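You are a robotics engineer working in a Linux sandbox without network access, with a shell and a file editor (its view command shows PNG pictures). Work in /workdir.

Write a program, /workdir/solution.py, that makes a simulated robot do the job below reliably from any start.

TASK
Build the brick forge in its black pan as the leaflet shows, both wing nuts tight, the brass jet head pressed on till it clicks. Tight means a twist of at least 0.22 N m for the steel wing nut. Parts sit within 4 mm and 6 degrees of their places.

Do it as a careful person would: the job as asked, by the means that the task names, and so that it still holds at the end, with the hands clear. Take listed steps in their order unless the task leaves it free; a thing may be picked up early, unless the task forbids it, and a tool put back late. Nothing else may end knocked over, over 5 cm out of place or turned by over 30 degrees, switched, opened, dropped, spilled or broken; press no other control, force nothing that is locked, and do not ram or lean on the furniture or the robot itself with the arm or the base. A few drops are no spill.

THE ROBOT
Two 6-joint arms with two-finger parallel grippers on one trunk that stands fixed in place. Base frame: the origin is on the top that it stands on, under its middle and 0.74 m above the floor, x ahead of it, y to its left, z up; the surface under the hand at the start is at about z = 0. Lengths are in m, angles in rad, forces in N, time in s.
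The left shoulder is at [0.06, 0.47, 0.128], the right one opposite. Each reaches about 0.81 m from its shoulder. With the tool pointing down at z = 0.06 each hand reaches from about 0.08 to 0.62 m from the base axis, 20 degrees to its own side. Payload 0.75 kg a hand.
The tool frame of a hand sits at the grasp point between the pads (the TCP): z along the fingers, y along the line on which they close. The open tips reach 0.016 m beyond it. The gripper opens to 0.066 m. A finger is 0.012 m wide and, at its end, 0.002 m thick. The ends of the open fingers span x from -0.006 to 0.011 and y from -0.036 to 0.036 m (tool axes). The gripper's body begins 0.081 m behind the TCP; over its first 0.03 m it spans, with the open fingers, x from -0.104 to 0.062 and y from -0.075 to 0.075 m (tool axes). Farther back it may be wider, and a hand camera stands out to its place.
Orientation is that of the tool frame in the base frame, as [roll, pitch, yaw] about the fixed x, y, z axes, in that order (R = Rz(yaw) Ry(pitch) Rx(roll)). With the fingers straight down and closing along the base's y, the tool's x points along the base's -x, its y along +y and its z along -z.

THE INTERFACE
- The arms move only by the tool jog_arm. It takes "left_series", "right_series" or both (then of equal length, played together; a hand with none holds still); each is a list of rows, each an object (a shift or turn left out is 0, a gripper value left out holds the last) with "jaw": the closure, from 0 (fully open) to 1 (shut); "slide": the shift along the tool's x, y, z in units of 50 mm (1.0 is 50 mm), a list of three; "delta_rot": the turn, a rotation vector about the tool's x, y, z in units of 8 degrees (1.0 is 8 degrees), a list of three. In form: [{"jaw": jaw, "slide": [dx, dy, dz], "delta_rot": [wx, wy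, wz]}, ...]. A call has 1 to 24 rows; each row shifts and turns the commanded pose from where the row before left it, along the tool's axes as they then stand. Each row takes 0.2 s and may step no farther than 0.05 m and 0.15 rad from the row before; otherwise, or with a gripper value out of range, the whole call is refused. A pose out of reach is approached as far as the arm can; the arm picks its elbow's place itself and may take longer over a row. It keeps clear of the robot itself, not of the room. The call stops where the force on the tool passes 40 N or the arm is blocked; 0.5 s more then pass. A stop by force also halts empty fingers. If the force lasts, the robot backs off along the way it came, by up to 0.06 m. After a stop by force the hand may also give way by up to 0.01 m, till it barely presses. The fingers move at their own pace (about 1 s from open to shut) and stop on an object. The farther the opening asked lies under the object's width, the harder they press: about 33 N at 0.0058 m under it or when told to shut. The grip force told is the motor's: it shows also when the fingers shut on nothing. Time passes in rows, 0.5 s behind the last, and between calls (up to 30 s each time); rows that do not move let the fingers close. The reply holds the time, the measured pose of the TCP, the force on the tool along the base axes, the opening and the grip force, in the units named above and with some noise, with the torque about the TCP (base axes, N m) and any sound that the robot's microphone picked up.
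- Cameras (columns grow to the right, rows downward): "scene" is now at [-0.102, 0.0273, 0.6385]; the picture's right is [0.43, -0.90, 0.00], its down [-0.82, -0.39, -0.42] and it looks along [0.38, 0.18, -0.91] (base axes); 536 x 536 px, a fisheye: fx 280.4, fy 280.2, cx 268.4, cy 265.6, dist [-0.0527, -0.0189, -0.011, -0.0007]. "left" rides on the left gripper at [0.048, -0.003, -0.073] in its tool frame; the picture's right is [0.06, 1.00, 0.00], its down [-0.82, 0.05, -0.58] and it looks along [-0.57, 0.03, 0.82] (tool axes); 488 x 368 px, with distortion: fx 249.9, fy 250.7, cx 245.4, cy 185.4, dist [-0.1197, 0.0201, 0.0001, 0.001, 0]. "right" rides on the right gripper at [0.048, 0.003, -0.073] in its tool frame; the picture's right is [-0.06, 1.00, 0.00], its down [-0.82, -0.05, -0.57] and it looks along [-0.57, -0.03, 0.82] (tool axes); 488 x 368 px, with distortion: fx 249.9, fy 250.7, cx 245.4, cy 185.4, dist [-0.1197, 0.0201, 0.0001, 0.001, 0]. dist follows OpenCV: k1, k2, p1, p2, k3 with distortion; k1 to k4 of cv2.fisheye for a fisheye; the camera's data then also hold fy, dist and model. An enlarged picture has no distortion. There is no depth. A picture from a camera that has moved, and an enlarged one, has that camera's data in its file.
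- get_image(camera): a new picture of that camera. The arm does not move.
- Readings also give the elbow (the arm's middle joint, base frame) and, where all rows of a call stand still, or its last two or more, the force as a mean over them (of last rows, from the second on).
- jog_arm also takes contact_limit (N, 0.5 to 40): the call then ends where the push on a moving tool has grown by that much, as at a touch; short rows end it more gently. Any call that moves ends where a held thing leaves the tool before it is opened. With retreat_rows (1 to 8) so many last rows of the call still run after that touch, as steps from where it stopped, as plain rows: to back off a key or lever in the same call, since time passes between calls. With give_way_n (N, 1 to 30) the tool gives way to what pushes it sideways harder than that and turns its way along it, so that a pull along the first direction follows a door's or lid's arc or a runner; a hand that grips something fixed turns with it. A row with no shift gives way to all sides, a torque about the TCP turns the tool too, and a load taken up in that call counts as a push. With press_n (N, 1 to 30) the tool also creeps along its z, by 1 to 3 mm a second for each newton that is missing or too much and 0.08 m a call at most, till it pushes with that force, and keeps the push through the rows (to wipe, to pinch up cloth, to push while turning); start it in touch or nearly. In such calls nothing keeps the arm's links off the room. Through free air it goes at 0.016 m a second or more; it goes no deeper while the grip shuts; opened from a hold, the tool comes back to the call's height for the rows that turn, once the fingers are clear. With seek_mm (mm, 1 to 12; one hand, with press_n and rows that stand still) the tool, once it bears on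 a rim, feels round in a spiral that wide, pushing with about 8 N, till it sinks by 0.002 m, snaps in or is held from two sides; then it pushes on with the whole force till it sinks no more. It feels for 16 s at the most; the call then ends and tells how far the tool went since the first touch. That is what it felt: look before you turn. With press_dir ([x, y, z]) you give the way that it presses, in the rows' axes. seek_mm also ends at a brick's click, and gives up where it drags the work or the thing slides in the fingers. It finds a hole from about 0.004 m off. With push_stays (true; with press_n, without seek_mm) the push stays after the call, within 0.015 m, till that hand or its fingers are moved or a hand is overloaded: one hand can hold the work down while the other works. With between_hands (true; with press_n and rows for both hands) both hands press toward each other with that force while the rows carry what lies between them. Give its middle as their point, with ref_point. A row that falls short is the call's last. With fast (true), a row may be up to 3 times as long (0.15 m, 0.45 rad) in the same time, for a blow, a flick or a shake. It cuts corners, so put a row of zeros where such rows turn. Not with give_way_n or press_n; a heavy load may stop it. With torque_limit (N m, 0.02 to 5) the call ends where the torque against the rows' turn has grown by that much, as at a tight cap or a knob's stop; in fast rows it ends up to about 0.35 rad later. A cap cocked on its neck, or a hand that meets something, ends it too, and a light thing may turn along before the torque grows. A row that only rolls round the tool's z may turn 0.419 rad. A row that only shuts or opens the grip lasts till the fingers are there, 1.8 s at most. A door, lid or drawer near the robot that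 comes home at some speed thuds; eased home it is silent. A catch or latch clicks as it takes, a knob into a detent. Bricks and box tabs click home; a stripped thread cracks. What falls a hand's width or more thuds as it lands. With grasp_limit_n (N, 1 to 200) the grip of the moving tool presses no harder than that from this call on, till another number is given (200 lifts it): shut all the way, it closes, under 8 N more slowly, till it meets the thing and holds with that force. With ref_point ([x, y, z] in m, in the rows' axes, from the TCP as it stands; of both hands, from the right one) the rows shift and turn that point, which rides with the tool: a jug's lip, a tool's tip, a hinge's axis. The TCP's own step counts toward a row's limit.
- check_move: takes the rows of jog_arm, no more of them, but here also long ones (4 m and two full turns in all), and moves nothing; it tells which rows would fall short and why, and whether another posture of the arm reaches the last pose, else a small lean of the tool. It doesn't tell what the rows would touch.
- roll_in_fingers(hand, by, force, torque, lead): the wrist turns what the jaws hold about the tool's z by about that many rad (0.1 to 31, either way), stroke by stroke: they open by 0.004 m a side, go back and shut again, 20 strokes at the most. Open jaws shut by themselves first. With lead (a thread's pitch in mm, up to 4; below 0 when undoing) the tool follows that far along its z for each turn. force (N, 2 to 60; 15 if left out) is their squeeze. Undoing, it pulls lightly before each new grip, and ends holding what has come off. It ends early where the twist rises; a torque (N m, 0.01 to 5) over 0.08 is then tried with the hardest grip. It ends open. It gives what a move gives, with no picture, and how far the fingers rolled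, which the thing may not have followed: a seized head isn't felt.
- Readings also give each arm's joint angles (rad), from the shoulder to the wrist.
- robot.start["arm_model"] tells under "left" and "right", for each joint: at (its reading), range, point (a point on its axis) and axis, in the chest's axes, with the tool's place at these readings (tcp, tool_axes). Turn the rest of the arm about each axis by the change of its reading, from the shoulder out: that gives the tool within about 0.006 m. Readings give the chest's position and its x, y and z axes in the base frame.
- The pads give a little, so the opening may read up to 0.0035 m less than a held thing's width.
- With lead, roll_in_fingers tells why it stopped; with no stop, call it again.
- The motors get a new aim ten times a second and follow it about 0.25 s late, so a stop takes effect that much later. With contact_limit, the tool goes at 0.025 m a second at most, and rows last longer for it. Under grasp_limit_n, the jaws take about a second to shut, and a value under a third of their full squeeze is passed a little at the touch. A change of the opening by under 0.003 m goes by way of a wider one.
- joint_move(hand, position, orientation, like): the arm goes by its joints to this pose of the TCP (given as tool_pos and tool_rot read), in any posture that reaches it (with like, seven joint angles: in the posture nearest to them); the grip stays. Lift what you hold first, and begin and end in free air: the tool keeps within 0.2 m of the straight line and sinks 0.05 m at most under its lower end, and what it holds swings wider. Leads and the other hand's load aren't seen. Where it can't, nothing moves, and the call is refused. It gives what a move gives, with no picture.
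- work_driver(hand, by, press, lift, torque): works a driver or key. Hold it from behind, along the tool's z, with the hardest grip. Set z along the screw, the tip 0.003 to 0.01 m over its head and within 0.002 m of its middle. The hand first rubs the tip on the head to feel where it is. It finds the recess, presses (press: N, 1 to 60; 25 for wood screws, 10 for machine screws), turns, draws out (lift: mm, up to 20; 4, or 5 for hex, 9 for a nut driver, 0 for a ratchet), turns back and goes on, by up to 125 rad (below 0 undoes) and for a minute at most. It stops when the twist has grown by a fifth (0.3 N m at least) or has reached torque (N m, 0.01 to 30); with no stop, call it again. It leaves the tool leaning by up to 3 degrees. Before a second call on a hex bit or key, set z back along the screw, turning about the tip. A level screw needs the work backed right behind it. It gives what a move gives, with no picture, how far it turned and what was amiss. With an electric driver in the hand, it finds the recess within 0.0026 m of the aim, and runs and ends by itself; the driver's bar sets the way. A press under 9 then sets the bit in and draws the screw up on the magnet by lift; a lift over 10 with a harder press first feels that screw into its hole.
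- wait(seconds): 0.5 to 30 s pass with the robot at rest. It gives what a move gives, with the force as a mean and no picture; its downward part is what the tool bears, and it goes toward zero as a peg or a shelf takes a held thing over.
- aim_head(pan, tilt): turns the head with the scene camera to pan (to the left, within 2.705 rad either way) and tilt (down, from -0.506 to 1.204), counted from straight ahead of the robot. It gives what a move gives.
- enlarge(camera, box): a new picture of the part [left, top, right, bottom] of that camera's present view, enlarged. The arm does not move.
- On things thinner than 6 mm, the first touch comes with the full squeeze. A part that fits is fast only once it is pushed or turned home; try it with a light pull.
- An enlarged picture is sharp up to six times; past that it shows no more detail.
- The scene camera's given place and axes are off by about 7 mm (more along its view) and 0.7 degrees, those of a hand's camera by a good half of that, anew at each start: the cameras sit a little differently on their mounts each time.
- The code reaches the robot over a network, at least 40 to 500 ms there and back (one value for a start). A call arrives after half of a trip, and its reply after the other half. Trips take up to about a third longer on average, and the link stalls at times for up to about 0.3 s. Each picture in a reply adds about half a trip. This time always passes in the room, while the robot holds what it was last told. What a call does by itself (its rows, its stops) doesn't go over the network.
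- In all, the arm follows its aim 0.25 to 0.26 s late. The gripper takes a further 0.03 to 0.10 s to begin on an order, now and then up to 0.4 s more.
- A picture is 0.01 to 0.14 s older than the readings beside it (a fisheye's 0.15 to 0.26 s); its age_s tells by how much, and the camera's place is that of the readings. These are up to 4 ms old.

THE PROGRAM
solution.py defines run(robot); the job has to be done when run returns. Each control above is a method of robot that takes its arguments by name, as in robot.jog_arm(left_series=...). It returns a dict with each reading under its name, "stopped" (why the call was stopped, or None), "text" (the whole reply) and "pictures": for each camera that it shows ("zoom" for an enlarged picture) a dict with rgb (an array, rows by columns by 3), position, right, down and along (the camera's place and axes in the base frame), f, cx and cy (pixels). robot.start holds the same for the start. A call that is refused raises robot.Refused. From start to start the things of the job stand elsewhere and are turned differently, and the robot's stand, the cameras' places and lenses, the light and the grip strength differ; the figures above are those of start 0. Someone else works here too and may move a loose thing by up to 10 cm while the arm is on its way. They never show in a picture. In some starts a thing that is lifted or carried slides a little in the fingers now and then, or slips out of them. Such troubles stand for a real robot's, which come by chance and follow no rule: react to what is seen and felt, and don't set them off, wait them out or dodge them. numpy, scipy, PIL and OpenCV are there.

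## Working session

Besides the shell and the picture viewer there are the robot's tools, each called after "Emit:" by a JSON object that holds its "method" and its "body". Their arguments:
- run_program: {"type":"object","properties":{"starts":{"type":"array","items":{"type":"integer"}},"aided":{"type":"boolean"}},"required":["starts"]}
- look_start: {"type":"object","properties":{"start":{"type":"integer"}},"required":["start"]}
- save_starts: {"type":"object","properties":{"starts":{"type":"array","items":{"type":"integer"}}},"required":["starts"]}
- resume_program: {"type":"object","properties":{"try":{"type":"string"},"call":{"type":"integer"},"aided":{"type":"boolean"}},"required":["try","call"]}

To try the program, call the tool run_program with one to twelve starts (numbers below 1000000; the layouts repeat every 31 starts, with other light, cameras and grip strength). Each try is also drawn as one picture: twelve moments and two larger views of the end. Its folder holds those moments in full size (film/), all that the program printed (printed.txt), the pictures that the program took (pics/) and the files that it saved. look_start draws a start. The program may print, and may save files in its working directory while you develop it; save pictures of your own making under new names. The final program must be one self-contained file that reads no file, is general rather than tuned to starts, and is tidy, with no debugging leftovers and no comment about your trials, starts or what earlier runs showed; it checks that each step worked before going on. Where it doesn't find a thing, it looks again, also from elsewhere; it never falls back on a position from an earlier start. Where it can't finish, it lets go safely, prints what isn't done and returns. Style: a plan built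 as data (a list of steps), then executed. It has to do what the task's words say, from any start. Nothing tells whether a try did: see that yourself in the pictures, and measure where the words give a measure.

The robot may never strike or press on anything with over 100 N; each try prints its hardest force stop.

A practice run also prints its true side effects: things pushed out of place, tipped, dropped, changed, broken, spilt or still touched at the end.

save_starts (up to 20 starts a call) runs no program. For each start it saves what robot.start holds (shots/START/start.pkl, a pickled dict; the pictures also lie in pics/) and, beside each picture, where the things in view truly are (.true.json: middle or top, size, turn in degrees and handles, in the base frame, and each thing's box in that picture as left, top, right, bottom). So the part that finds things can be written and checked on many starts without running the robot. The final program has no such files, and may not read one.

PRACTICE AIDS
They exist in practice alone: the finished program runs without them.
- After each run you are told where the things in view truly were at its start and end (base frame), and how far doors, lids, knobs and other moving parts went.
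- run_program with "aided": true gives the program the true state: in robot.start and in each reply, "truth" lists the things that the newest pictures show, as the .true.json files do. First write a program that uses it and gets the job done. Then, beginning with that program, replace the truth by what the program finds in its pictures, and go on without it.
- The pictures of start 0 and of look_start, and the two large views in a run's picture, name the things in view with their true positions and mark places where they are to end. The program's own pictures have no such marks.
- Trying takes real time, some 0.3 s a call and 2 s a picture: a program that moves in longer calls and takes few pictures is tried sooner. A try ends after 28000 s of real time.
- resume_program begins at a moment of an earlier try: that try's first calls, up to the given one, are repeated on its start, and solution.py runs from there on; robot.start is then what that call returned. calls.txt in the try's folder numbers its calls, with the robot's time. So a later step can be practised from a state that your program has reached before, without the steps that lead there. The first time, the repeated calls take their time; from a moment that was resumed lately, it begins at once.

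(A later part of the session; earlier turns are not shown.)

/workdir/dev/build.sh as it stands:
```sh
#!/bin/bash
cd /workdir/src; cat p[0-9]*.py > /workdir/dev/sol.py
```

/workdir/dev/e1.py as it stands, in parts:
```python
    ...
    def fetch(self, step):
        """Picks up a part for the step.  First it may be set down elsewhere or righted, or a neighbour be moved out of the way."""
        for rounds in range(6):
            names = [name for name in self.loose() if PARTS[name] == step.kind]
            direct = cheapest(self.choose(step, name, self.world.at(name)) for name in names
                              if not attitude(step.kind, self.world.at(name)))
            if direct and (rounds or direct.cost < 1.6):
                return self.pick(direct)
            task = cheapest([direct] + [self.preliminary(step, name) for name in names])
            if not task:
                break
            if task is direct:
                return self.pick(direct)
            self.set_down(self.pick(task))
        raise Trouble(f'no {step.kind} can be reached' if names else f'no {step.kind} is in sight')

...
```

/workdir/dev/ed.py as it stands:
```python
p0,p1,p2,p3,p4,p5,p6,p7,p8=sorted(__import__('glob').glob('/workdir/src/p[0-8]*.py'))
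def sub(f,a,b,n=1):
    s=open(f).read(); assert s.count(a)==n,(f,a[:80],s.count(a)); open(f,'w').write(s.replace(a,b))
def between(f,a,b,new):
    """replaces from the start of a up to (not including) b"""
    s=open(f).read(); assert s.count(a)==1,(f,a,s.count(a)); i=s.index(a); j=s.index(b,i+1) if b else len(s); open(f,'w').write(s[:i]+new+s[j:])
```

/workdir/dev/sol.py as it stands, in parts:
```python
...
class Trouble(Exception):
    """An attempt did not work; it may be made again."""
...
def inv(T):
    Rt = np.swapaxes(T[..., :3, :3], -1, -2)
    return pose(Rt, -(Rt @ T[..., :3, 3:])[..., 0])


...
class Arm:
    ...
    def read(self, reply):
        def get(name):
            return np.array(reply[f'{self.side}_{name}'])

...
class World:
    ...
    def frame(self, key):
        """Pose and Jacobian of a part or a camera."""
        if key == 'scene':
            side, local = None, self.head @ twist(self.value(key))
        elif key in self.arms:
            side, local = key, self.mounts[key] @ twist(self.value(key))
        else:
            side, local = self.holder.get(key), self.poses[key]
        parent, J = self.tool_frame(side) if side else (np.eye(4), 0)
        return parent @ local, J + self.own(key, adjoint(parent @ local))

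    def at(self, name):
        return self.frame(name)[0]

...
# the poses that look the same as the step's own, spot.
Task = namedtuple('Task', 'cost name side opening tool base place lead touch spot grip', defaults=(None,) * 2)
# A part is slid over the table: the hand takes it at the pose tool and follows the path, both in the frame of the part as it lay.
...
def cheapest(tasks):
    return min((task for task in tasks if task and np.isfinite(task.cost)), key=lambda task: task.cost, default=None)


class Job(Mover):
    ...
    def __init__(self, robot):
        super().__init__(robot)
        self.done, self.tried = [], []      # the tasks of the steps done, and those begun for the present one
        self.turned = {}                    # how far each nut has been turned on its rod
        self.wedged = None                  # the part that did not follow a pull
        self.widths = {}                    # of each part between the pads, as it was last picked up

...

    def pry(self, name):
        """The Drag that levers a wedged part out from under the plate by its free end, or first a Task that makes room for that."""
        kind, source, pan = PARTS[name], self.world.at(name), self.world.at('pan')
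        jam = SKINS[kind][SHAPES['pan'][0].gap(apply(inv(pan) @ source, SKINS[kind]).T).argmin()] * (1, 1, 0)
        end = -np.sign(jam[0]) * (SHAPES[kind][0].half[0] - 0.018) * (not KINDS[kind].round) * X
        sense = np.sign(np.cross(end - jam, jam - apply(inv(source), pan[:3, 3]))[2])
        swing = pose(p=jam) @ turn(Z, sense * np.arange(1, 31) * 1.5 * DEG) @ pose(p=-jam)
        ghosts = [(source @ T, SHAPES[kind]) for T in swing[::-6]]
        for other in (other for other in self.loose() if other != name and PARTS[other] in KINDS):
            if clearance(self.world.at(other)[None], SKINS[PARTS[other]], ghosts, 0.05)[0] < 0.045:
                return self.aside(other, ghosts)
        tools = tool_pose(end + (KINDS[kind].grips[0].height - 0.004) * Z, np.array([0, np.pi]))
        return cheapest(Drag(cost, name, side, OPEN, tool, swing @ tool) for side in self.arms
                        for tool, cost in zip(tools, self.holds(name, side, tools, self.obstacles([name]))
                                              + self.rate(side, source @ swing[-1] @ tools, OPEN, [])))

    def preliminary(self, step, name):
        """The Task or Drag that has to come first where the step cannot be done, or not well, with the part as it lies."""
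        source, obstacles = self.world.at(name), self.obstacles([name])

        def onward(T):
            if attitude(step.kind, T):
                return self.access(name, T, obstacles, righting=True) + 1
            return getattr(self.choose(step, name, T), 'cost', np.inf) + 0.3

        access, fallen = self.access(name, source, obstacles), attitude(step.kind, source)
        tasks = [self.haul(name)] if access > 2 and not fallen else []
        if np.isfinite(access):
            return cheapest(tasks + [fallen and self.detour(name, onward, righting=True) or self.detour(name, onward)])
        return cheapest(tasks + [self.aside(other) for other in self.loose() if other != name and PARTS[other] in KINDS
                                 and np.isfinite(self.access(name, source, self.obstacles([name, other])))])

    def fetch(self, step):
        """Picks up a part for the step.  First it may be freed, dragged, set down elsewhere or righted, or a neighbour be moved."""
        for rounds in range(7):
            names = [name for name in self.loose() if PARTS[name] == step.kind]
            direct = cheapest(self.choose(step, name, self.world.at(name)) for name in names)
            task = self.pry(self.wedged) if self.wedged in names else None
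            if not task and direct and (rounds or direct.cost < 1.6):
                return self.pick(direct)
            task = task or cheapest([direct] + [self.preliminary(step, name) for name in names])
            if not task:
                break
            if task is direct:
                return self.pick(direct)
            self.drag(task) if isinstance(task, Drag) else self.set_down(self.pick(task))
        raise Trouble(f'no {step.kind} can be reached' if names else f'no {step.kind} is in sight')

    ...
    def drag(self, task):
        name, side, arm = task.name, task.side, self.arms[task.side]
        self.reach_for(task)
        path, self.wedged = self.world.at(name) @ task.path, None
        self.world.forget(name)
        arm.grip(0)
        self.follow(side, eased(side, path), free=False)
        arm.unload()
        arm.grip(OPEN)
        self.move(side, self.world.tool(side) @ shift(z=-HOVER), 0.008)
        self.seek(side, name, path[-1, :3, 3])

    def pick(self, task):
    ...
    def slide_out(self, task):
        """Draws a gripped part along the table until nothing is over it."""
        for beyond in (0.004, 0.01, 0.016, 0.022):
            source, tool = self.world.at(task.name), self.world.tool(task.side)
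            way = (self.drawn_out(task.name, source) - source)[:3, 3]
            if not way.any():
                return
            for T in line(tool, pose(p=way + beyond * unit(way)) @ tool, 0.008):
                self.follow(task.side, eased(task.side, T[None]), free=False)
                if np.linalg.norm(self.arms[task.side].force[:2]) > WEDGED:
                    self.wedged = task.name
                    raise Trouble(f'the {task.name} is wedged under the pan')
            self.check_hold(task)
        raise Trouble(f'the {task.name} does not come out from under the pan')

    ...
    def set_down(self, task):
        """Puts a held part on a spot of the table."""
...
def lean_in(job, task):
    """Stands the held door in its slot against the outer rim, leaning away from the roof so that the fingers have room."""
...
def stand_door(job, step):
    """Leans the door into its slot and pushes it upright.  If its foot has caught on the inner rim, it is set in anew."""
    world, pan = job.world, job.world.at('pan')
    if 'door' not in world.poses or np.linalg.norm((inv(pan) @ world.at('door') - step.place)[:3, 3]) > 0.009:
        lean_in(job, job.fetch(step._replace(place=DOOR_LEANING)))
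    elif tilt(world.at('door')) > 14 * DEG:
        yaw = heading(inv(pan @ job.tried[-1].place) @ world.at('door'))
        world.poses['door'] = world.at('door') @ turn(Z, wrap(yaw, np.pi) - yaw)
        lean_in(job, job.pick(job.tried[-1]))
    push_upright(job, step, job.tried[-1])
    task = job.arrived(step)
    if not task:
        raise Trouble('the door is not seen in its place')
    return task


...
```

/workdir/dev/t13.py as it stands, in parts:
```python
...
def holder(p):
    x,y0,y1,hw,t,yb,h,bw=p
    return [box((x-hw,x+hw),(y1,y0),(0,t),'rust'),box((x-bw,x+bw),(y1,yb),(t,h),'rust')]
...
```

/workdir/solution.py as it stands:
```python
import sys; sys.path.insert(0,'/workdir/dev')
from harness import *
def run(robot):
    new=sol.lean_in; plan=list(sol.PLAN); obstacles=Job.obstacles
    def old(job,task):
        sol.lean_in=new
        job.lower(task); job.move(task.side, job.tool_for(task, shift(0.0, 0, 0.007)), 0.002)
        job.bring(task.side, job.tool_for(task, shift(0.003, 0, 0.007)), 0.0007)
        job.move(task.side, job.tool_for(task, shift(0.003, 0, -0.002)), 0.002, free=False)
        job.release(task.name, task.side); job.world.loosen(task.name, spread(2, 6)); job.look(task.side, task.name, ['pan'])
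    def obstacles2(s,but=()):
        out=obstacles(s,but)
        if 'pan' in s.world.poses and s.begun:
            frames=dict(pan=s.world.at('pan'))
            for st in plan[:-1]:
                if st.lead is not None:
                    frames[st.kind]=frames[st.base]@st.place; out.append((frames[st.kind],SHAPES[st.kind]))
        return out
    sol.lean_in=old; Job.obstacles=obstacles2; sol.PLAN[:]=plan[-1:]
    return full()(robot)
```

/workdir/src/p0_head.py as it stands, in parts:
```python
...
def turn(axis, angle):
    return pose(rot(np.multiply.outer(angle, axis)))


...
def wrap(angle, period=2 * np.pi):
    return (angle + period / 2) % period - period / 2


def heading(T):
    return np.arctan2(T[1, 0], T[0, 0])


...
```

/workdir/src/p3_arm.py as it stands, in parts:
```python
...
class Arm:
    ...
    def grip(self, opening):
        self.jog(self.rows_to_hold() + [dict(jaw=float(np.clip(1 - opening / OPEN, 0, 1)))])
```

```bash
cd /workdir/dev; cat > e8.py <<'E'
from ed import *
sub(p8,"step.place)[:3, 3]) > 0.009:","step.place)[:3, 3]) > 0.012:")
sub(p8,"""        yaw = heading(inv(pan @ job.tried[-1].place) @ world.at('door'))
        world.poses['door'] = world.at('door') @ turn(Z, wrap(yaw, np.pi) - yaw)
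        lean_in(job, job.pick(job.tried[-1]))
""","""        task = job.tried[-1]
        yaw = heading(inv(pan @ task.place) @ world.at('door'))
        world.poses['door'] = world.at('door') @ turn(Z, wrap(yaw, np.pi) - yaw)
        lean_in(job, job.pick(task._replace(opening=task.grip.width + 0.008)))
""")
sub(p7,"base place lead touch spot grip', defaults=(None,) * 2)","base place lead touch spot grip')")
sub(p7,"""            self.drag(task) if isinstance(task, Drag) else self.set_down(self.pick(task))
""","""            if isinstance(task, Drag):
                self.drag(task)
            else:
                self.set_down(self.pick(task))
""")
E
python e8.py; cd ..; bash dev/build.sh; cat src/p0*.py src/p5*.py src/p6*.py
```

```text
"""Builds the brick forge in its pan, in the order of the leaflet.

One Kalman filter keeps the poses of all parts together with the errors of the
arms and cameras.  It is fed by fitting edge models of the parts to enlarged
pictures.  The job is the list PLAN; each step is checked before the next one.
Lengths are in m and angles in rad unless a name says otherwise.
"""
import itertools
from collections import namedtuple

import cv2
import numpy as np
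from scipy.spatial import ConvexHull
from scipy.spatial.transform import Rotation

cv2.setNumThreads(1)
DEG = np.pi / 180
X, Y, Z = np.eye(3)


class Trouble(Exception):
    """An attempt did not work; it may be made again."""


# ---------------------------------------------------------------- rigid motions

def rot(vector):
    return Rotation.from_rotvec(np.asarray(vector, float)).as_matrix()


def rotvec(R):
    return Rotation.from_matrix(R).as_rotvec()


def pose(R=np.eye(3), p=(0, 0, 0)):
    """Homogeneous transform; stacks of rotations or points give a stack."""
    R, p = np.asarray(R, float), np.asarray(p, float)
    T = np.zeros(np.broadcast_shapes(R.shape[:-2], p.shape[:-1]) + (4, 4))
    T[..., :3, :3], T[..., :3, 3], T[..., 3, 3] = R, p, 1
    return T


def shift(x=0.0, y=0.0, z=0.0):
    return pose(p=(x, y, z))


def turn(axis, angle):
    return pose(rot(np.multiply.outer(angle, axis)))


def planar(x, y, yaw, z=0.0):
    return pose(rot(yaw * Z), (x, y, z))


def inv(T):
    Rt = np.swapaxes(T[..., :3, :3], -1, -2)
    return pose(Rt, -(Rt @ T[..., :3, 3:])[..., 0])


def apply(T, points):
    return np.asarray(points) @ np.swapaxes(T[..., :3, :3], -1, -2) + (T[:3, 3] if T.ndim == 2 else T[:, None, :3, 3])


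def twist(x):
    return pose(rot(x[3:]), x[:3])


def untwist(T):
    return np.r_[T[:3, 3], rotvec(T[:3, :3])]


def adjoint(T):
    """Carries a small motion (shift, turn) from the frame T to its parent frame."""
    R, A = T[:3, :3], np.zeros((6, 6))
    A[:3, :3] = A[3:, 3:] = R
    A[:3, 3:] = np.cross(T[:3, 3], R.T).T
    return A


def unit(v):
    return v / (np.linalg.norm(v, axis=-1, keepdims=True) + 1e-12)


def wrap(angle, period=2 * np.pi):
    return (angle + period / 2) % period - period / 2


def heading(T):
    return np.arctan2(T[1, 0], T[0, 0])


def tilt(T):
    return np.arccos(np.clip(T[2, 2], -1, 1))


def level(covariance, T):
    """A covariance that is given in the table's axes, in the axes of a part at T."""
    A = adjoint(pose(T[:3, :3].T))
    return A @ covariance @ A.T


def spread(shift_mm, turn_deg):
    """Covariance of a small motion from standard deviations (one for all axes, or three)."""
    return np.diag(np.r_[np.ones(3) * shift_mm * 1e-3, np.ones(3) * turn_deg * DEG] ** 2)


# ---------------------------------------------------------------- clearance and routes

DOWN = turn(Y, np.pi)
MARGINS = 0.032, 0.022, 0.015, 0.01     # a route keeps the widest of these that the arm's reach allows


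def tool_pose(p, yaw=0.0, lean=0.0):
    """Fingers down and closing across the heading yaw; a lean above zero points them along that heading."""
    return pose(p=p) @ turn(Z, yaw) @ turn(Y, -lean) @ DOWN


def within_reach(side, Ts):
    q = backward(side, Ts)
    return ((q > LIMITS[0]) & (q < LIMITS[1])).all(-1)


def over_table(Ts, opening, slack=0.001):
    fingers, palm = (Ts[:, 2, :3] @ points.T + Ts[:, 2, 3:] for points in (finger_points(opening), PALM_SKIN))
    return (fingers.min(1) > -slack) & (palm.min(1) > 0.01)


def eased(side, Ts):
    """The tool poses, where need be leaned away from the shoulder by the least angle that brings them within reach."""
    outward = unit((Ts[..., :3, 3] - SHOULDERS[side]) * (1, 1, 0))
    result, due = Ts, ~within_reach(side, Ts)
    for lean in np.arange(1, 9) * 1.5 * DEG if due.any() else ():
        leaned = pose(rot(lean * np.cross(outward, Z)) @ Ts[..., :3, :3], Ts[..., :3, 3])
        helps = due & within_reach(side, leaned)
        result, due = np.where(helps[..., None, None], leaned, result), due & ~helps
    return result


def line(A, B, step=0.02, swing=0.1):
    """Poses from A (left out) straight to B."""
    shift_by, turn_by = B[:3, 3] - A[:3, 3], rotvec(B[:3, :3] @ A[:3, :3].T)
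    count = int(max(np.linalg.norm(shift_by) / step, np.linalg.norm(turn_by) / swing)) + 1
    u = np.arange(1, count + 1)[:, None] / count
    return pose(rot(u * turn_by) @ A[:3, :3], A[:3, 3] + u * shift_by)


def clearance(Ts, points, obstacles, horizon=0.03):
    """For each pose, the least gap between the points carried with it and the obstacles."""
    gaps, middle = np.full((len(Ts), len(points)), horizon), points.mean(0)
    reach = np.linalg.norm(points - middle, axis=1).max() + horizon
    for T, solids in obstacles:
        local = inv(T) @ Ts
        low = np.min([solid.middle - solid.half for solid in solids], 0)[:, None] - horizon
        high = np.max([solid.middle + solid.half for solid in solids], 0)[:, None] + horizon
        centres = (local[:, :3, :3] @ middle + local[:, :3, 3]).T
        near = np.flatnonzero(np.linalg.norm(centres - centres.clip(low, high), axis=0) < reach)
        cloud = local[near, :3, :3] @ points.T + local[near, :3, 3:]
        i, j = np.nonzero(((cloud > low) & (cloud < high)).all(1))
        cloud = np.ascontiguousarray(cloud[i, :, j].T)
        for solid in solids if len(i) else ():
            k = np.flatnonzero((np.abs(cloud - solid.middle[:, None]) < solid.half[:, None] + horizon).all(0))
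            gaps[near[i[k]], j[k]] = np.minimum(gaps[near[i[k]], j[k]], solid.gap(cloud[:, k]))
    return gaps.min(1)


class Terrain:
    """Height of what stands on the table, widened by a margin."""

    CELL, CORNER, CELLS = 0.003, np.array([-0.3, -0.81]), (400, 540)

    def __init__(self, obstacles, margin):
        heights = np.zeros(self.CELLS, np.float32)
        for T, solids in obstacles:
            for solid in solids:
                cells = self.cells(apply(T, solid.edges[:2].reshape(-1, 3)))
                i, j = np.mgrid[tuple(slice(a, b + 1) for a, b in zip(cells.min(0), cells.max(0)))].reshape(2, -1)
                planes = solid.planes @ inv(T)
                upward = np.where(np.abs(planes[:, 2]) < 1e-6, 1e-6, planes[:, 2])
                levels = (0.002 - (np.c_[i, j] * self.CELL + self.CORNER) @ planes[:, :2].T - planes[:, 3]) / upward
                top, bottom = levels[:, upward > 0].min(1), levels[:, upward < 0].max(1)
                heights[i, j] = np.maximum(heights[i, j], np.where(top > bottom, top - 0.002, 0))
        width = 2 * round(margin / self.CELL) + 1
        self.heights = cv2.dilate(heights, cv2.getStructuringElement(cv2.MORPH_ELLIPSE, (width, width)))

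    def cells(self, points):
        return np.rint((points[..., :2] - self.CORNER) / self.CELL).astype(int).clip(0, np.array(self.CELLS) - 1)

    def headroom(self, Ts, points):
        """For each pose, how far the points carried with it could sink before they touch."""
        cloud = apply(Ts, points)
        cells = self.cells(cloud)
        return (cloud[..., 2] - self.heights[cells[..., 0], cells[..., 1]]).min(-1)


def to_polar(side, T):
    """The wrist's bearing, distance and height from the shoulder; the tool's yaw from that bearing, its lean and roll."""
    x, y, z = T[:3, 3] - HAND * T[:3, 2] - SHOULDERS[side]
    yaw, pitch, roll = Rotation.from_matrix((T @ DOWN)[:3, :3]).as_euler('ZYX')
    return np.array([np.arctan2(y, x), np.hypot(x, y), z, wrap(yaw - np.arctan2(y, x)), pitch, roll])


def from_polar(side, v):
    bearing, distance, z, yaw, pitch, roll = v.T
    wrist = SHOULDERS[side] + np.c_[distance * np.cos(bearing), distance * np.sin(bearing), z]
    return pose(Rotation.from_euler('ZYX', np.c_[yaw + bearing, pitch, roll]).as_matrix(), wrist) @ DOWN @ shift(z=HAND)


def routes(side, A, B, points, terrain, margin, cruise=0.0, detours=60):
    """Yields ever better routes that lead the points from A to B over the terrain: three legs of tool poses each.

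    The legs go up, across and down.  The way across is the direct one or a detour, and height costs extra.
    It keeps the points at least at the height cruise where the arm can reach that high.
    With the least margin, the tool may also lean on the way to stay within reach.
    """
    a, b = to_polar(side, A), to_polar(side, B)
    scale, random, best = np.array([0.45, 1, 0, 0.12, 0.25, 0.25]), np.random.default_rng(0), np.inf
    for attempt in range(detours + 1):
        share = np.sort(random.uniform(0.1, 0.9, (attempt and 1 + attempt % 2, 1)), 0)
        vias = a + share * (b - a)
        vias[:, :2] += random.normal(0, (0.15, 0.07), (len(vias), 2))
        vias[:, 3] += random.normal(0, 0.3, len(vias)) * (b[3] - a[3])
        corners = [a, *vias, b]
        v = np.vstack([a] + [np.linspace(p, q, int(np.linalg.norm((q - p) * scale) / 0.012) + 2)[1:]
                             for p, q in zip(corners, corners[1:])])
        if len(v) > best or v[:, 1].min() < 0.12:
            continue
        v[:, 2] = 0
        Ts = from_polar(side, v)
        ground = -apply(Ts, points)[..., 2].min(1)
        ceiling = np.sqrt(np.maximum(0.597 ** 2 - v[:, 1] ** 2, 0))
        need = np.maximum(margin - terrain.headroom(Ts, points), np.minimum(ground + cruise, ceiling))
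        need[[0, -1]] = np.maximum(need[[0, -1]], (a[2], b[2]))
        steps = np.arange(len(v))
        v[:, 2] = (need - 0.012 * np.maximum(np.abs(steps[:, None] - steps) - 1, 0)).max(1)
        hull = np.minimum(np.maximum.accumulate(v[:, 2]), np.maximum.accumulate(v[::-1, 2])[::-1])
        v[:, 2] = np.maximum(need, np.minimum(hull, ceiling))
        Ts = from_polar(side, v)
        cost = len(v) + (0 if cruise else np.sum(v[:, 2] - ground) / 0.05)
        if margin == MARGINS[-1] and cost < best and not within_reach(side, Ts).all():
            Ts = eased(side, Ts)
            cost += 100 if terrain.headroom(Ts, points).min() > margin / 2 else np.inf
        if cost < best and within_reach(side, Ts).all() and np.abs(np.diff(backward(side, Ts), axis=0)).max() < 1:
            best = cost
            yield [line(A, Ts[0]), Ts[1:], line(Ts[-1], B)]


# ---------------------------------------------------------------- finding parts by their colours

def colour_masks(F):
    """Which pixels could show which colour, from their features less those of the table."""
    bright, warm, yellow = F[..., 0], F[..., 1], F[..., 1] - 1.9 * F[..., 2]
    dark, pale = (bright < -0.4) & (warm < 0.2), (bright > -0.35) & (warm < -0.25)
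    masks = dict(wood=(np.abs(warm) < 0.17) & (bright > -0.35), orange=(warm > 0.22) & (yellow < 0.3), brass=yellow > 0.25,
                 steel=warm < -0.22, iron=dark | (warm < -0.45), white=pale, paper=pale)
    return np.array([masks.get(colour, dark) for colour in COLOURS])


def samples(solids, count=160):
    """Points just inside the surface of a shape, and the numbers of their colours."""
    step = np.sqrt(max(np.prod(np.sort(solid.half)[1:]) for solid in solids)) / 5
    rows = [(solid.middle + (point - solid.middle) * np.maximum(1 - 0.0015 / solid.half, 0), list(COLOURS).index(solid.paint))
            for solid in solids for point in solid.skin(step)]
    return tuple(map(np.array, zip(*(rows[i] for i in np.random.default_rng(0).permutation(len(rows))[:count]))))


def halo(points):
    """The corners and the middles of the edges of a box just around the points."""
    shares = np.array([u for u in itertools.product((0, 0.5, 1), repeat=3) if u.count(0.5) < 2])
    return points.min(0) - 0.007 + shares * (np.ptp(points, axis=0) + 0.014)


SAMPLES = {kind: samples(solids) for kind, solids in SHAPES.items()}


class Clues:
    """What the colours of a view tell beyond the things of the scene that are known already."""

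    def __init__(self, view, scene):
        self.view, self.grid = view, np.stack(np.mgrid[1:view.size[1]:3, 1:view.size[0]:3][::-1], -1)
        self.depth, owner, expected = self.cast(scene)
        F, self.table = features(cv2.GaussianBlur(view.rgb, (0, 0), 0.7)), owner == id(TABLE[0])
        wood = F[self.table & (F[..., 1] > 0.6)]
        self.seen = colour_masks(F - (np.median(wood, 0) if len(wood) > 200 else features(COLOURS['wood'])))
        self.seen[:, [0, -1]] = self.seen[:, :, [0, -1]] = False        # the rim stands for all beyond the picture
        self.bare = self.seen[0] & self.table
        self.votes = np.where(self.seen, 1, np.where(self.bare, -1.5, -0.3)).astype(np.float32)
        self.discount(expected, owner == 0)

    def cast(self, scene):
        return (cv2.resize(found.reshape(self.grid.shape[:2] + (-1,)).astype(float), self.view.size, interpolation=cv2.INTER_NEAREST)
                for found in self.view.cast(self.grid.reshape(-1, 2), scene))

    def discount(self, expected, anything=False):
        """Takes the votes from pixels whose colour is as expected."""
        known = colour_masks(expected - features(COLOURS['wood'])) | np.isnan(expected[..., 0]) | anything
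        self.votes[self.seen & np.array([cv2.dilate(mask.astype(np.uint8), np.ones((7, 7))) for mask in known], bool)] = 0

    def add(self, T, solids):
        """Takes one more thing as known."""
        depth, _, expected = self.cast([(T, solids)])
        self.discount(np.where((depth < self.depth)[..., None], expected, features(COLOURS['wood'])))
        self.depth = np.minimum(depth, self.depth)

    def lookup(self, Ts, points):
        """Rows and columns at which points carried with each pose would show, and whether nothing hides them."""
        cloud = apply(Ts, points)
        columns, rows = np.moveaxis(np.rint(self.view.project(cloud)).clip(0, self.view.size - 1).astype(int), -1, 0)
        return rows, columns, self.depth[rows, columns] > np.linalg.norm(cloud - self.view.T[:3, 3], axis=-1) - 0.008

    def support(self, Ts, kind, count=None):
        """For each pose, the mean vote for a thing of this kind there: 1 if all of it shows, 0 if it is hidden."""
        points, colours = (field[:count] for field in SAMPLES[kind])
        rows, columns, shown = self.lookup(Ts, points)
        votes = self.votes[colours, rows, columns] * shown
        return votes.sum(-1) / np.where(votes == 0, 0.3, 1).sum(-1)

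    def vacant(self, T, kind):
        """Whether the bare table shows where this thing should hide it."""
        rows, columns, shown = self.lookup(T, SAMPLES[kind][0])
        return (self.bare[rows, columns] & shown).mean() > (0.55 if kind == 'nut' else 0.25)

    def sightings(self, kind, rest, terrain, yaws, count=4):
        """The best distinct poses, with their promise, of a thing that lies anywhere on the terrain in the attitude rest."""
        points = apply(rest, SAMPLES[kind][0])
        feet = np.array([(0, 0, 0), *itertools.product((-0.6, 0.6), (-0.6, 0.6), (0,))]) * points.max(0)

        def laid(spots, yaw):
            Ts = pose(rot(yaw * Z), spots)
            return pose(p=-terrain.headroom(Ts, feet)[:, None] * Z) @ Ts @ rest

        def promise(Ts, count=None):
            """Support, less a toll for the same colour all around, as in the midst of something bigger."""
            rows, columns, _ = self.lookup(Ts, around)
            support = self.support(Ts, kind, count)
            return np.where(support > (0.05 if count else 0.2), support + 1 - (self.votes[colour, rows, columns] > 0).mean(-1), 0)

        colour, around = np.bincount(SAMPLES[kind][1]).argmax(), halo(SAMPLES[kind][0])
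        width = int(self.view.f * SHAPES[kind][0].reach / self.depth.min(initial=0.6, where=self.table)) + 2
        spots = np.mgrid[-0.09:0.74:0.004, -0.64:0.64:0.004, :1].reshape(3, -1).T
        middles = terrain.heights[tuple(terrain.cells(spots).T)] + min(points[:, 2].mean(), 0.02)
        pixels = self.view.project(spots + middles[:, None] * Z)
        spots, (columns, rows) = spots[self.view.inside(pixels, 0)], pixels[self.view.inside(pixels, 0)].astype(int).T
        spots = spots[cv2.blur(self.votes[colour].clip(0), (width, width))[rows, columns] > 0.06]
        rough = np.max([promise(laid(spots, yaw), 20) for yaw in yaws[::3]], 0)
        spots = spots[np.argsort(-rough)[:min(400, np.count_nonzero(rough))]]
        Ts = np.array([laid(spots, yaw) for yaw in yaws])
        scores, Ts, found = np.ravel([promise(row) for row in Ts]), Ts.reshape(-1, 4, 4), []
        while len(found) < count and scores.any():
            best = Ts[scores.argmax()]
            found.append((scores.max(), best))
            turned = np.abs((Ts @ inv(rest))[:, :3, 0] @ (best @ inv(rest))[:3, 1])
            scores[(np.linalg.norm(Ts[:, :3, 3] - best[:3, 3], axis=1) < 0.012) & (turned < 0.3)] = 0
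        return found
```

```bash
cd /workdir/dev; for f in x1 x2 x3 x4; do echo "--- $f"; cat $f.py | cut -c1-220; done; ls -d ../runs/*start2 ../runs/*start33 ../runs/*start64 ../runs/*start95 ../runs/*start126 2>/dev/null
```

```text
--- x1
"""experiments: wedged tile; rolled grip"""
from harness import *
def tr(job,kind):
    t=job.robot.get_image(camera='scene').get('truth',[])
    return [(x['centre'],x['yaw'],x['tilt']) for x in t if x['name'] in KIND and KIND[x['name']][0]==kind]
def approach(job,name,side,tool,opening):
    w=job.world; job.arms[side].grip(opening)
    job.travel(side,w.at(name)@tool@shift(z=-HOVER)); w.loosen(name,NUDGED); job.look(side,name)
    for back,tol in ((0.035,.0015),(0,.001)):
        job.bring(side,w.at(name)@tool@shift(z=-back),tol); job.study(job.hand_view(side),[name])
def wedge(job):
    w=job.world; side='left'; arm=job.arms[side]; T=w.at('tile')
    if T[0,0]>0: w.poses['tile']=T@turn(Z,np.pi)
    tools=[shift(.05)@tool_pose(.026*Z,y) for y in (0,np.pi)]
    tool=min(tools,key=lambda t:abs(backward(side,w.at('tile')@t)[5]))
    approach(job,'tile',side,tool,OPEN); arm.grip(0); arm.rest()
    jam=apply(w.at('tile'),(-.069,.021,0)); H=w.tool(side)
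    for sense in (-1,1,-1,1,-1,1):
        H=w.tool(side)
        for k in range(1,9):
            G=pose(p=jam)@turn(Z,sense*k*2.5*DEG)@pose(p=-jam)@H
            s=arm.follow(w.joints(side,G[None]),False)
            log('W',sense,k,'hand %.1f'%(wrap(heading(w.tool(side))-heading(H))/DEG),'F',arm.force,'T',arm.torque,arm.opening,s)
            if s or np.linalg.norm(arm.force)>30: break
        log('TRUE',tr(job,'tile'))
        arm.unload()
    arm.grip(OPEN); log('TRUE',tr(job,'tile'))
def rolled(job):
    w=job.world; side='left'; arm=job.arms[side]; name='back wall'; T=w.at(name); obs=job.obstacles([name]); best=[]
    for yaw,lean,roll,dx in itertools.product((0,np.pi),np.array([0,10,20,-10,-20])*DEG,np.arange(-40,41,5)*DEG,(0,)):
        tool=shift(dx,0,.072)@turn(X,roll)@tool_pose(0*Z,yaw,lean)
        c=job.rate(side,np.array([T@tool,eased(side,T@tool@shift(z=-HOVER))]),OPEN,obs).max()
        best.append((c+abs(roll)*3+abs(lean),yaw,lean,roll,tool))
    c,yaw,lean,roll,tool=min(best,key=lambda r:r[0]); log('HOLD',c,yaw,lean/DEG,roll/DEG,gravity(side,backward(side,T@tool),0)[1])
    approach(job,name,side,tool,OPEN); log('TRUE',tr(job,'back'))
    arm.grip(0); arm.rest(); log('closed',arm.opening,arm.force,tr(job,'back')); job.hand_view(side)
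    T=w.at(name); way=unit((SHOULDERS[side]-T[:3,3])*(1,1,0)) if T[1,3]>.1 else unit(np.array([-1,.15,0]))
    goal=pose(p=way*.065)@T@shift(0,0,.072)@turn(X,roll*(0 if T[1,3]>.1 else .4))@tool_pose(0*Z,yaw,lean)
    Ts=line(w.tool(side),eased(side,goal),.004)
    for part in np.array_split(Ts,4):
        s=arm.follow(w.joints(side,part),False); log('drag',arm.opening,arm.force,s,tr(job,'back'))
    arm.unload(); arm.grip(OPEN); arm.rest(); log('open',tr(job,'back'))
    job.move(side,w.tool(side)@shift(z=-.05),.008); log('end',tr(job,'back'))
def go(robot):
    patch(); job=Job(robot); prepare(job); checkpoint(job,'survey'); log('MISSING',job.missing())
    for n in job.world.poses:
        if n not in('pan',): log('  ',n,vs_truth(job,n))
    T=job.world.at('back wall')
    if T[0,3]>.6 and abs(np.cos(heading(T)))<.8 and T[1,3]<.2: rolled(job)
    elif np.linalg.norm(job.world.at('tile')[:2,3]-(.37,.148))<.02: wedge(job)
run=guarded(go)
--- x2
from x1 import *
def rock(job,dx,lift,pull,cycles):
    w=job.world; side='left'; arm=job.arms[side]; T=w.at('tile')
    tools=[shift(dx)@tool_pose(.026*Z,y) for y in (0,np.pi)]
    tool=min(tools,key=lambda t:abs(backward(side,w.at('tile')@t)[5]))
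    approach(job,'tile',side,tool,OPEN); arm.grip(0); arm.rest(); w.hand_over('tile',side); job.widths['tile']=.052
    way=rot(-25*DEG*Z)@T[:3,0]; H=w.tool(side); axis=np.cross(T[:3,0],Z); jam=apply(T,(-.07,0,0))
    for k in range(cycles):
        adv=(w.tool(side)[:3,3]-H[:3,3])@way if k else 0
        for a in (lift,-1.5):
            G=pose(p=way*(adv*.8+pull))@pose(p=jam)@turn(axis,a*DEG)@pose(p=-jam)@H
            s=arm.follow(w.joints(side,line(w.tool(side),G,.006)[-3:]),False)
            log('R',k,a,'hand',((w.tool(side)[:3,3]-H[:3,3])*1e3).round(1),'F',arm.force,'T',arm.torque,arm.opening,s)
            if s: break
        if k%2 or s: log('TRUE',tr(job,'tile'))
        if s: break
    job.let_go('tile',side,OPEN); w.loosen('tile',spread(np.array([6,6,1]),np.array([1,1,4]))); job.move(side,w.tool(side)@shift(z=-.05),.008); job.look(side,'tile'); log('TRUE',tr(job,'tile'))
def go(robot):
    patch(); job=restore(rundir('034_start2')+'/state_survey.pkl',robot); w=job.world
    for a in job.arms.values(): a.read(robot.start)
    T=w.at('tile')
    if T[0,0]>0: w.poses['tile']=T@turn(Z,np.pi)
    rock(job,0,9,.008,6); rock(job,.04,9,.008,8)
run=guarded(go)
--- x3
from x1 import *
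def go(robot):
    patch(); job=restore(rundir('034_start2')+'/state_survey.pkl',robot); w=job.world
    for a in job.arms.values(): a.read(robot.start)
    side='left'; jam=apply(w.at('pan'),(0.04,0.1,0.02)); k=0
    job.arms[side].grip(OPEN)
    for yaw,lean,d,z in ((-25,30,.07,.06),(-25,20,.0,.075),(-80,0,-.03,.07),(-40,35,.05,.05)):
        G=tool_pose(jam*(1,1,0)+rot(yaw*DEG*Z)@X*-d+z*Z,yaw*DEG,lean*DEG)
        c=job.rate(side,G[None],OPEN,job.obstacles())[0]; log('cost',c)
        if not np.isfinite(c): continue
        job.travel(side,G); v=job.hand_view(side); u=v.project(jam[None])[0]; log(u,v.size)
        cv2.imwrite('w%d.png'%k,v.rgb[...,::-1])
        u=u*np.array([488,368])/v.size; u=np.clip(u,70,(418,298))
        cv2.imwrite('z%d.png'%k,w.picture(side,np.r_[u-70,u+70]).rgb[...,::-1]); k+=1
    cv2.imwrite('z9.png',job.scene_view(jam+0.04*AROUND,50).rgb[...,::-1])
run=guarded(go)
--- x4
from x1 import *
def go(robot):
    patch(); job=restore(rundir('034_start2')+'/state_survey.pkl',robot); w=job.world
    for a in job.arms.values(): a.read(robot.start)
    T=w.at('tile')
    if T[0,0]>0: w.poses['tile']=T@turn(Z,np.pi)
    side='left'; arm=job.arms[side]
    tools=[shift(.062)@tool_pose(.022*Z,y) for y in (0,np.pi)]
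    tool=min(tools,key=lambda t:abs(backward(side,w.at('tile')@t)[5]))
    approach(job,'tile',side,tool,OPEN); arm.grip(0); arm.rest()
    T=w.at('tile'); H=w.tool(side); jam=apply(T,(-.075,.0,0)); push=0
    for k in range(26):
        r=w.tool(side)[:3,3]-jam; r0=H[:3,3]-jam; ang=wrap(np.arctan2(r[1],r[0])-np.arctan2(r0[1],r0[0]))
        f=np.linalg.norm(arm.force); push+=.004 if f<25 else .0015 if f<33 else 0 if f<36 else -.001
        tang=np.cross(unit(r*(1,1,0)),Z)
        G=pose(p=tang*push+unit(r*(1,1,0))*.004)@pose(p=jam)@turn(Z,ang)@pose(p=-jam)@H@turn(Z,min(k,5)*DEG)
        s=arm.follow(w.joints(side,G[None]),False)
        log('W',k,'push %.0f ang %.1f hand %.1f'%(push*1e3,ang/DEG,wrap(heading(w.tool(side))-heading(H))/DEG),'F',arm.force,'T',arm.torque,arm.opening,s)
        if k%3==2: log('TRUE',tr(job,'tile'))
        if s or ang<-25*DEG: break
    arm.unload(); arm.grip(OPEN); log('TRUE',tr(job,'tile'))
run=guarded(go)
../runs/007_start33
../runs/019_start64
../runs/024_start2
../runs/025_start2
../runs/032_start95
../runs/034_start2
../runs/035_start2
../runs/036_start2
../runs/037_start2
../runs/038_start126
```

```bash
cd /workdir/dev; cat > e9.py <<'E'
from ed import *
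between(p7,"    def pry(self, name):","    def preliminary(self","")
between(p7,"            task = self.pry(self.wedged)","            if not task:\n                break",'''            if direct and (rounds or direct.cost < 1.6):
                return self.pick(direct)
            task = cheapest([direct] + [self.preliminary(step, name) for name in names])
''')
sub(p7,"First it may be freed, dragged,","First it may be dragged,")
sub(p7,"        self.wedged = None                  # the part that did not follow a pull\n","")
sub(p7,"path, self.wedged = self.world.at(name) @ task.path, None","path = self.world.at(name) @ task.path")
sub(p7,"                    self.wedged = task.name\n","")
sub(p4,"""        else:
            side, local = self.holder.get(key), self.poses[key]
""","""        elif key in self.poses:
            side, local = self.holder.get(key), self.poses[key]
        else:
            raise Trouble(f'the {key} is not in sight')
""")
E
python e9.py; cd ..; bash dev/build.sh; grep -n "wedged\|pry" dev/sol.py; python -m pyflakes dev/sol.py 2>&1 | head; cp dev/sol.py solution.py; cp -r src /workdir/dev/src_043; cd dev; export OMP_NUM_THREADS=1 OPENBLAS_NUM_THREADS=1; timeout 200 python t14.py 20; awk 'length>140' sol.py | wc -l
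```

```text
1678:                    raise Trouble(f'the {task.name} is wedged under the pan')
python3.13: No module named pyflakes
0
Traceback (most recent call last):
  File "/workdir/dev/t14.py", line 36, in <module>
    t0=time.time(); s=dry(mk(l)); print(l,'%.0fs'%(time.time()-t0),s,flush=True)
                      ~~~^^^^^^^
  File "/workdir/dev/t14.py", line 30, in dry
    try: n=job.fetch(step._replace(place=DOOR_LEANING) if step.kind=='door' else step).name
           ~~~~~~~~~^^^^^^^^^^^^^^^^^^^^^^^^^^^^^^^^^^^^^^^^^^^^^^^^^^^^^^^^^^^^^^^^^^
  File "/workdir/dev/sol.py", line 1607, in fetch
    task = cheapest([direct] + [self.preliminary(step, name) for name in names])
                                ~~~~~~~~~~~~~~~~^^^^^^^^^^^^
  File "/workdir/dev/sol.py", line 1596, in preliminary
    return cheapest(tasks + [fallen and self.detour(name, onward, righting=True) or self.detour(name, onward)])
                                                                                    ~~~~~~~~~~~^^^^^^^^^^^^^^
  File "/workdir/dev/sol.py", line 1547, in detour
    cost = onward(T)
  File "/workdir/dev/sol.py", line 1591, in onward
    return getattr(self.choose(step, name, T), 'cost', np.inf) + 0.3
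                   ~~~~~~~~~~~^^^^^^^^^^^^^^^
  File "/workdir/dev/sol.py", line 1523, in choose
    and not any(self.barred(task.side, T @ task.tool) for T in (source, base @ task.place)):
            ~~~^^^^^^^^^^^^^^^^^^^^^^^^^^^^^^^^^^^^^^^^^^^^^^^^^^^^^^^^^^^^^^^^^^^^^^^^^^^^
  File "/workdir/dev/sol.py", line 1523, in <genexpr>
    and not any(self.barred(task.side, T @ task.tool) for T in (source, base @ task.place)):
                ~~~~~~~~~~~^^^^^^^^^^^^^^^^^^^^^^^^^^
  File "/workdir/dev/sol.py", line 1499, in barred
    self.park(OTHER[side])
    ~~~~~~~~~^^^^^^^^^^^^^
  File "/workdir/dev/sol.py", line 1294, in park
    self.travel(side, PARKED[side])
    ~~~~~~~~~~~^^^^^^^^^^^^^^^^^^^^
  File "/workdir/dev/sol.py", line 1273, in travel
    arm.sync()
    ~~~~~~~~^^
  File "/workdir/dev/sol.py", line 604, in sync
    self.read(self.robot.joint_move(hand=self.side, position=T[:3, 3].tolist(),
              ^^^^^^^^^^^^^^^^^^^^^
AttributeError: 'Replay' object has no attribute 'joint_move'
```

```bash
cd /workdir; cmp dev/sol.py solution.py && echo same; wc -l solution.py; python -c "import ast;ast.parse(open('solution.py').read())"; ls runs | tail -5; df -h . | tail -1
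```

```text
same
2155 solution.py
040_start86
041_start86
042_start137
042_start91
042_start92
/dev/vda        252G  4.9G   77G   7% /
```

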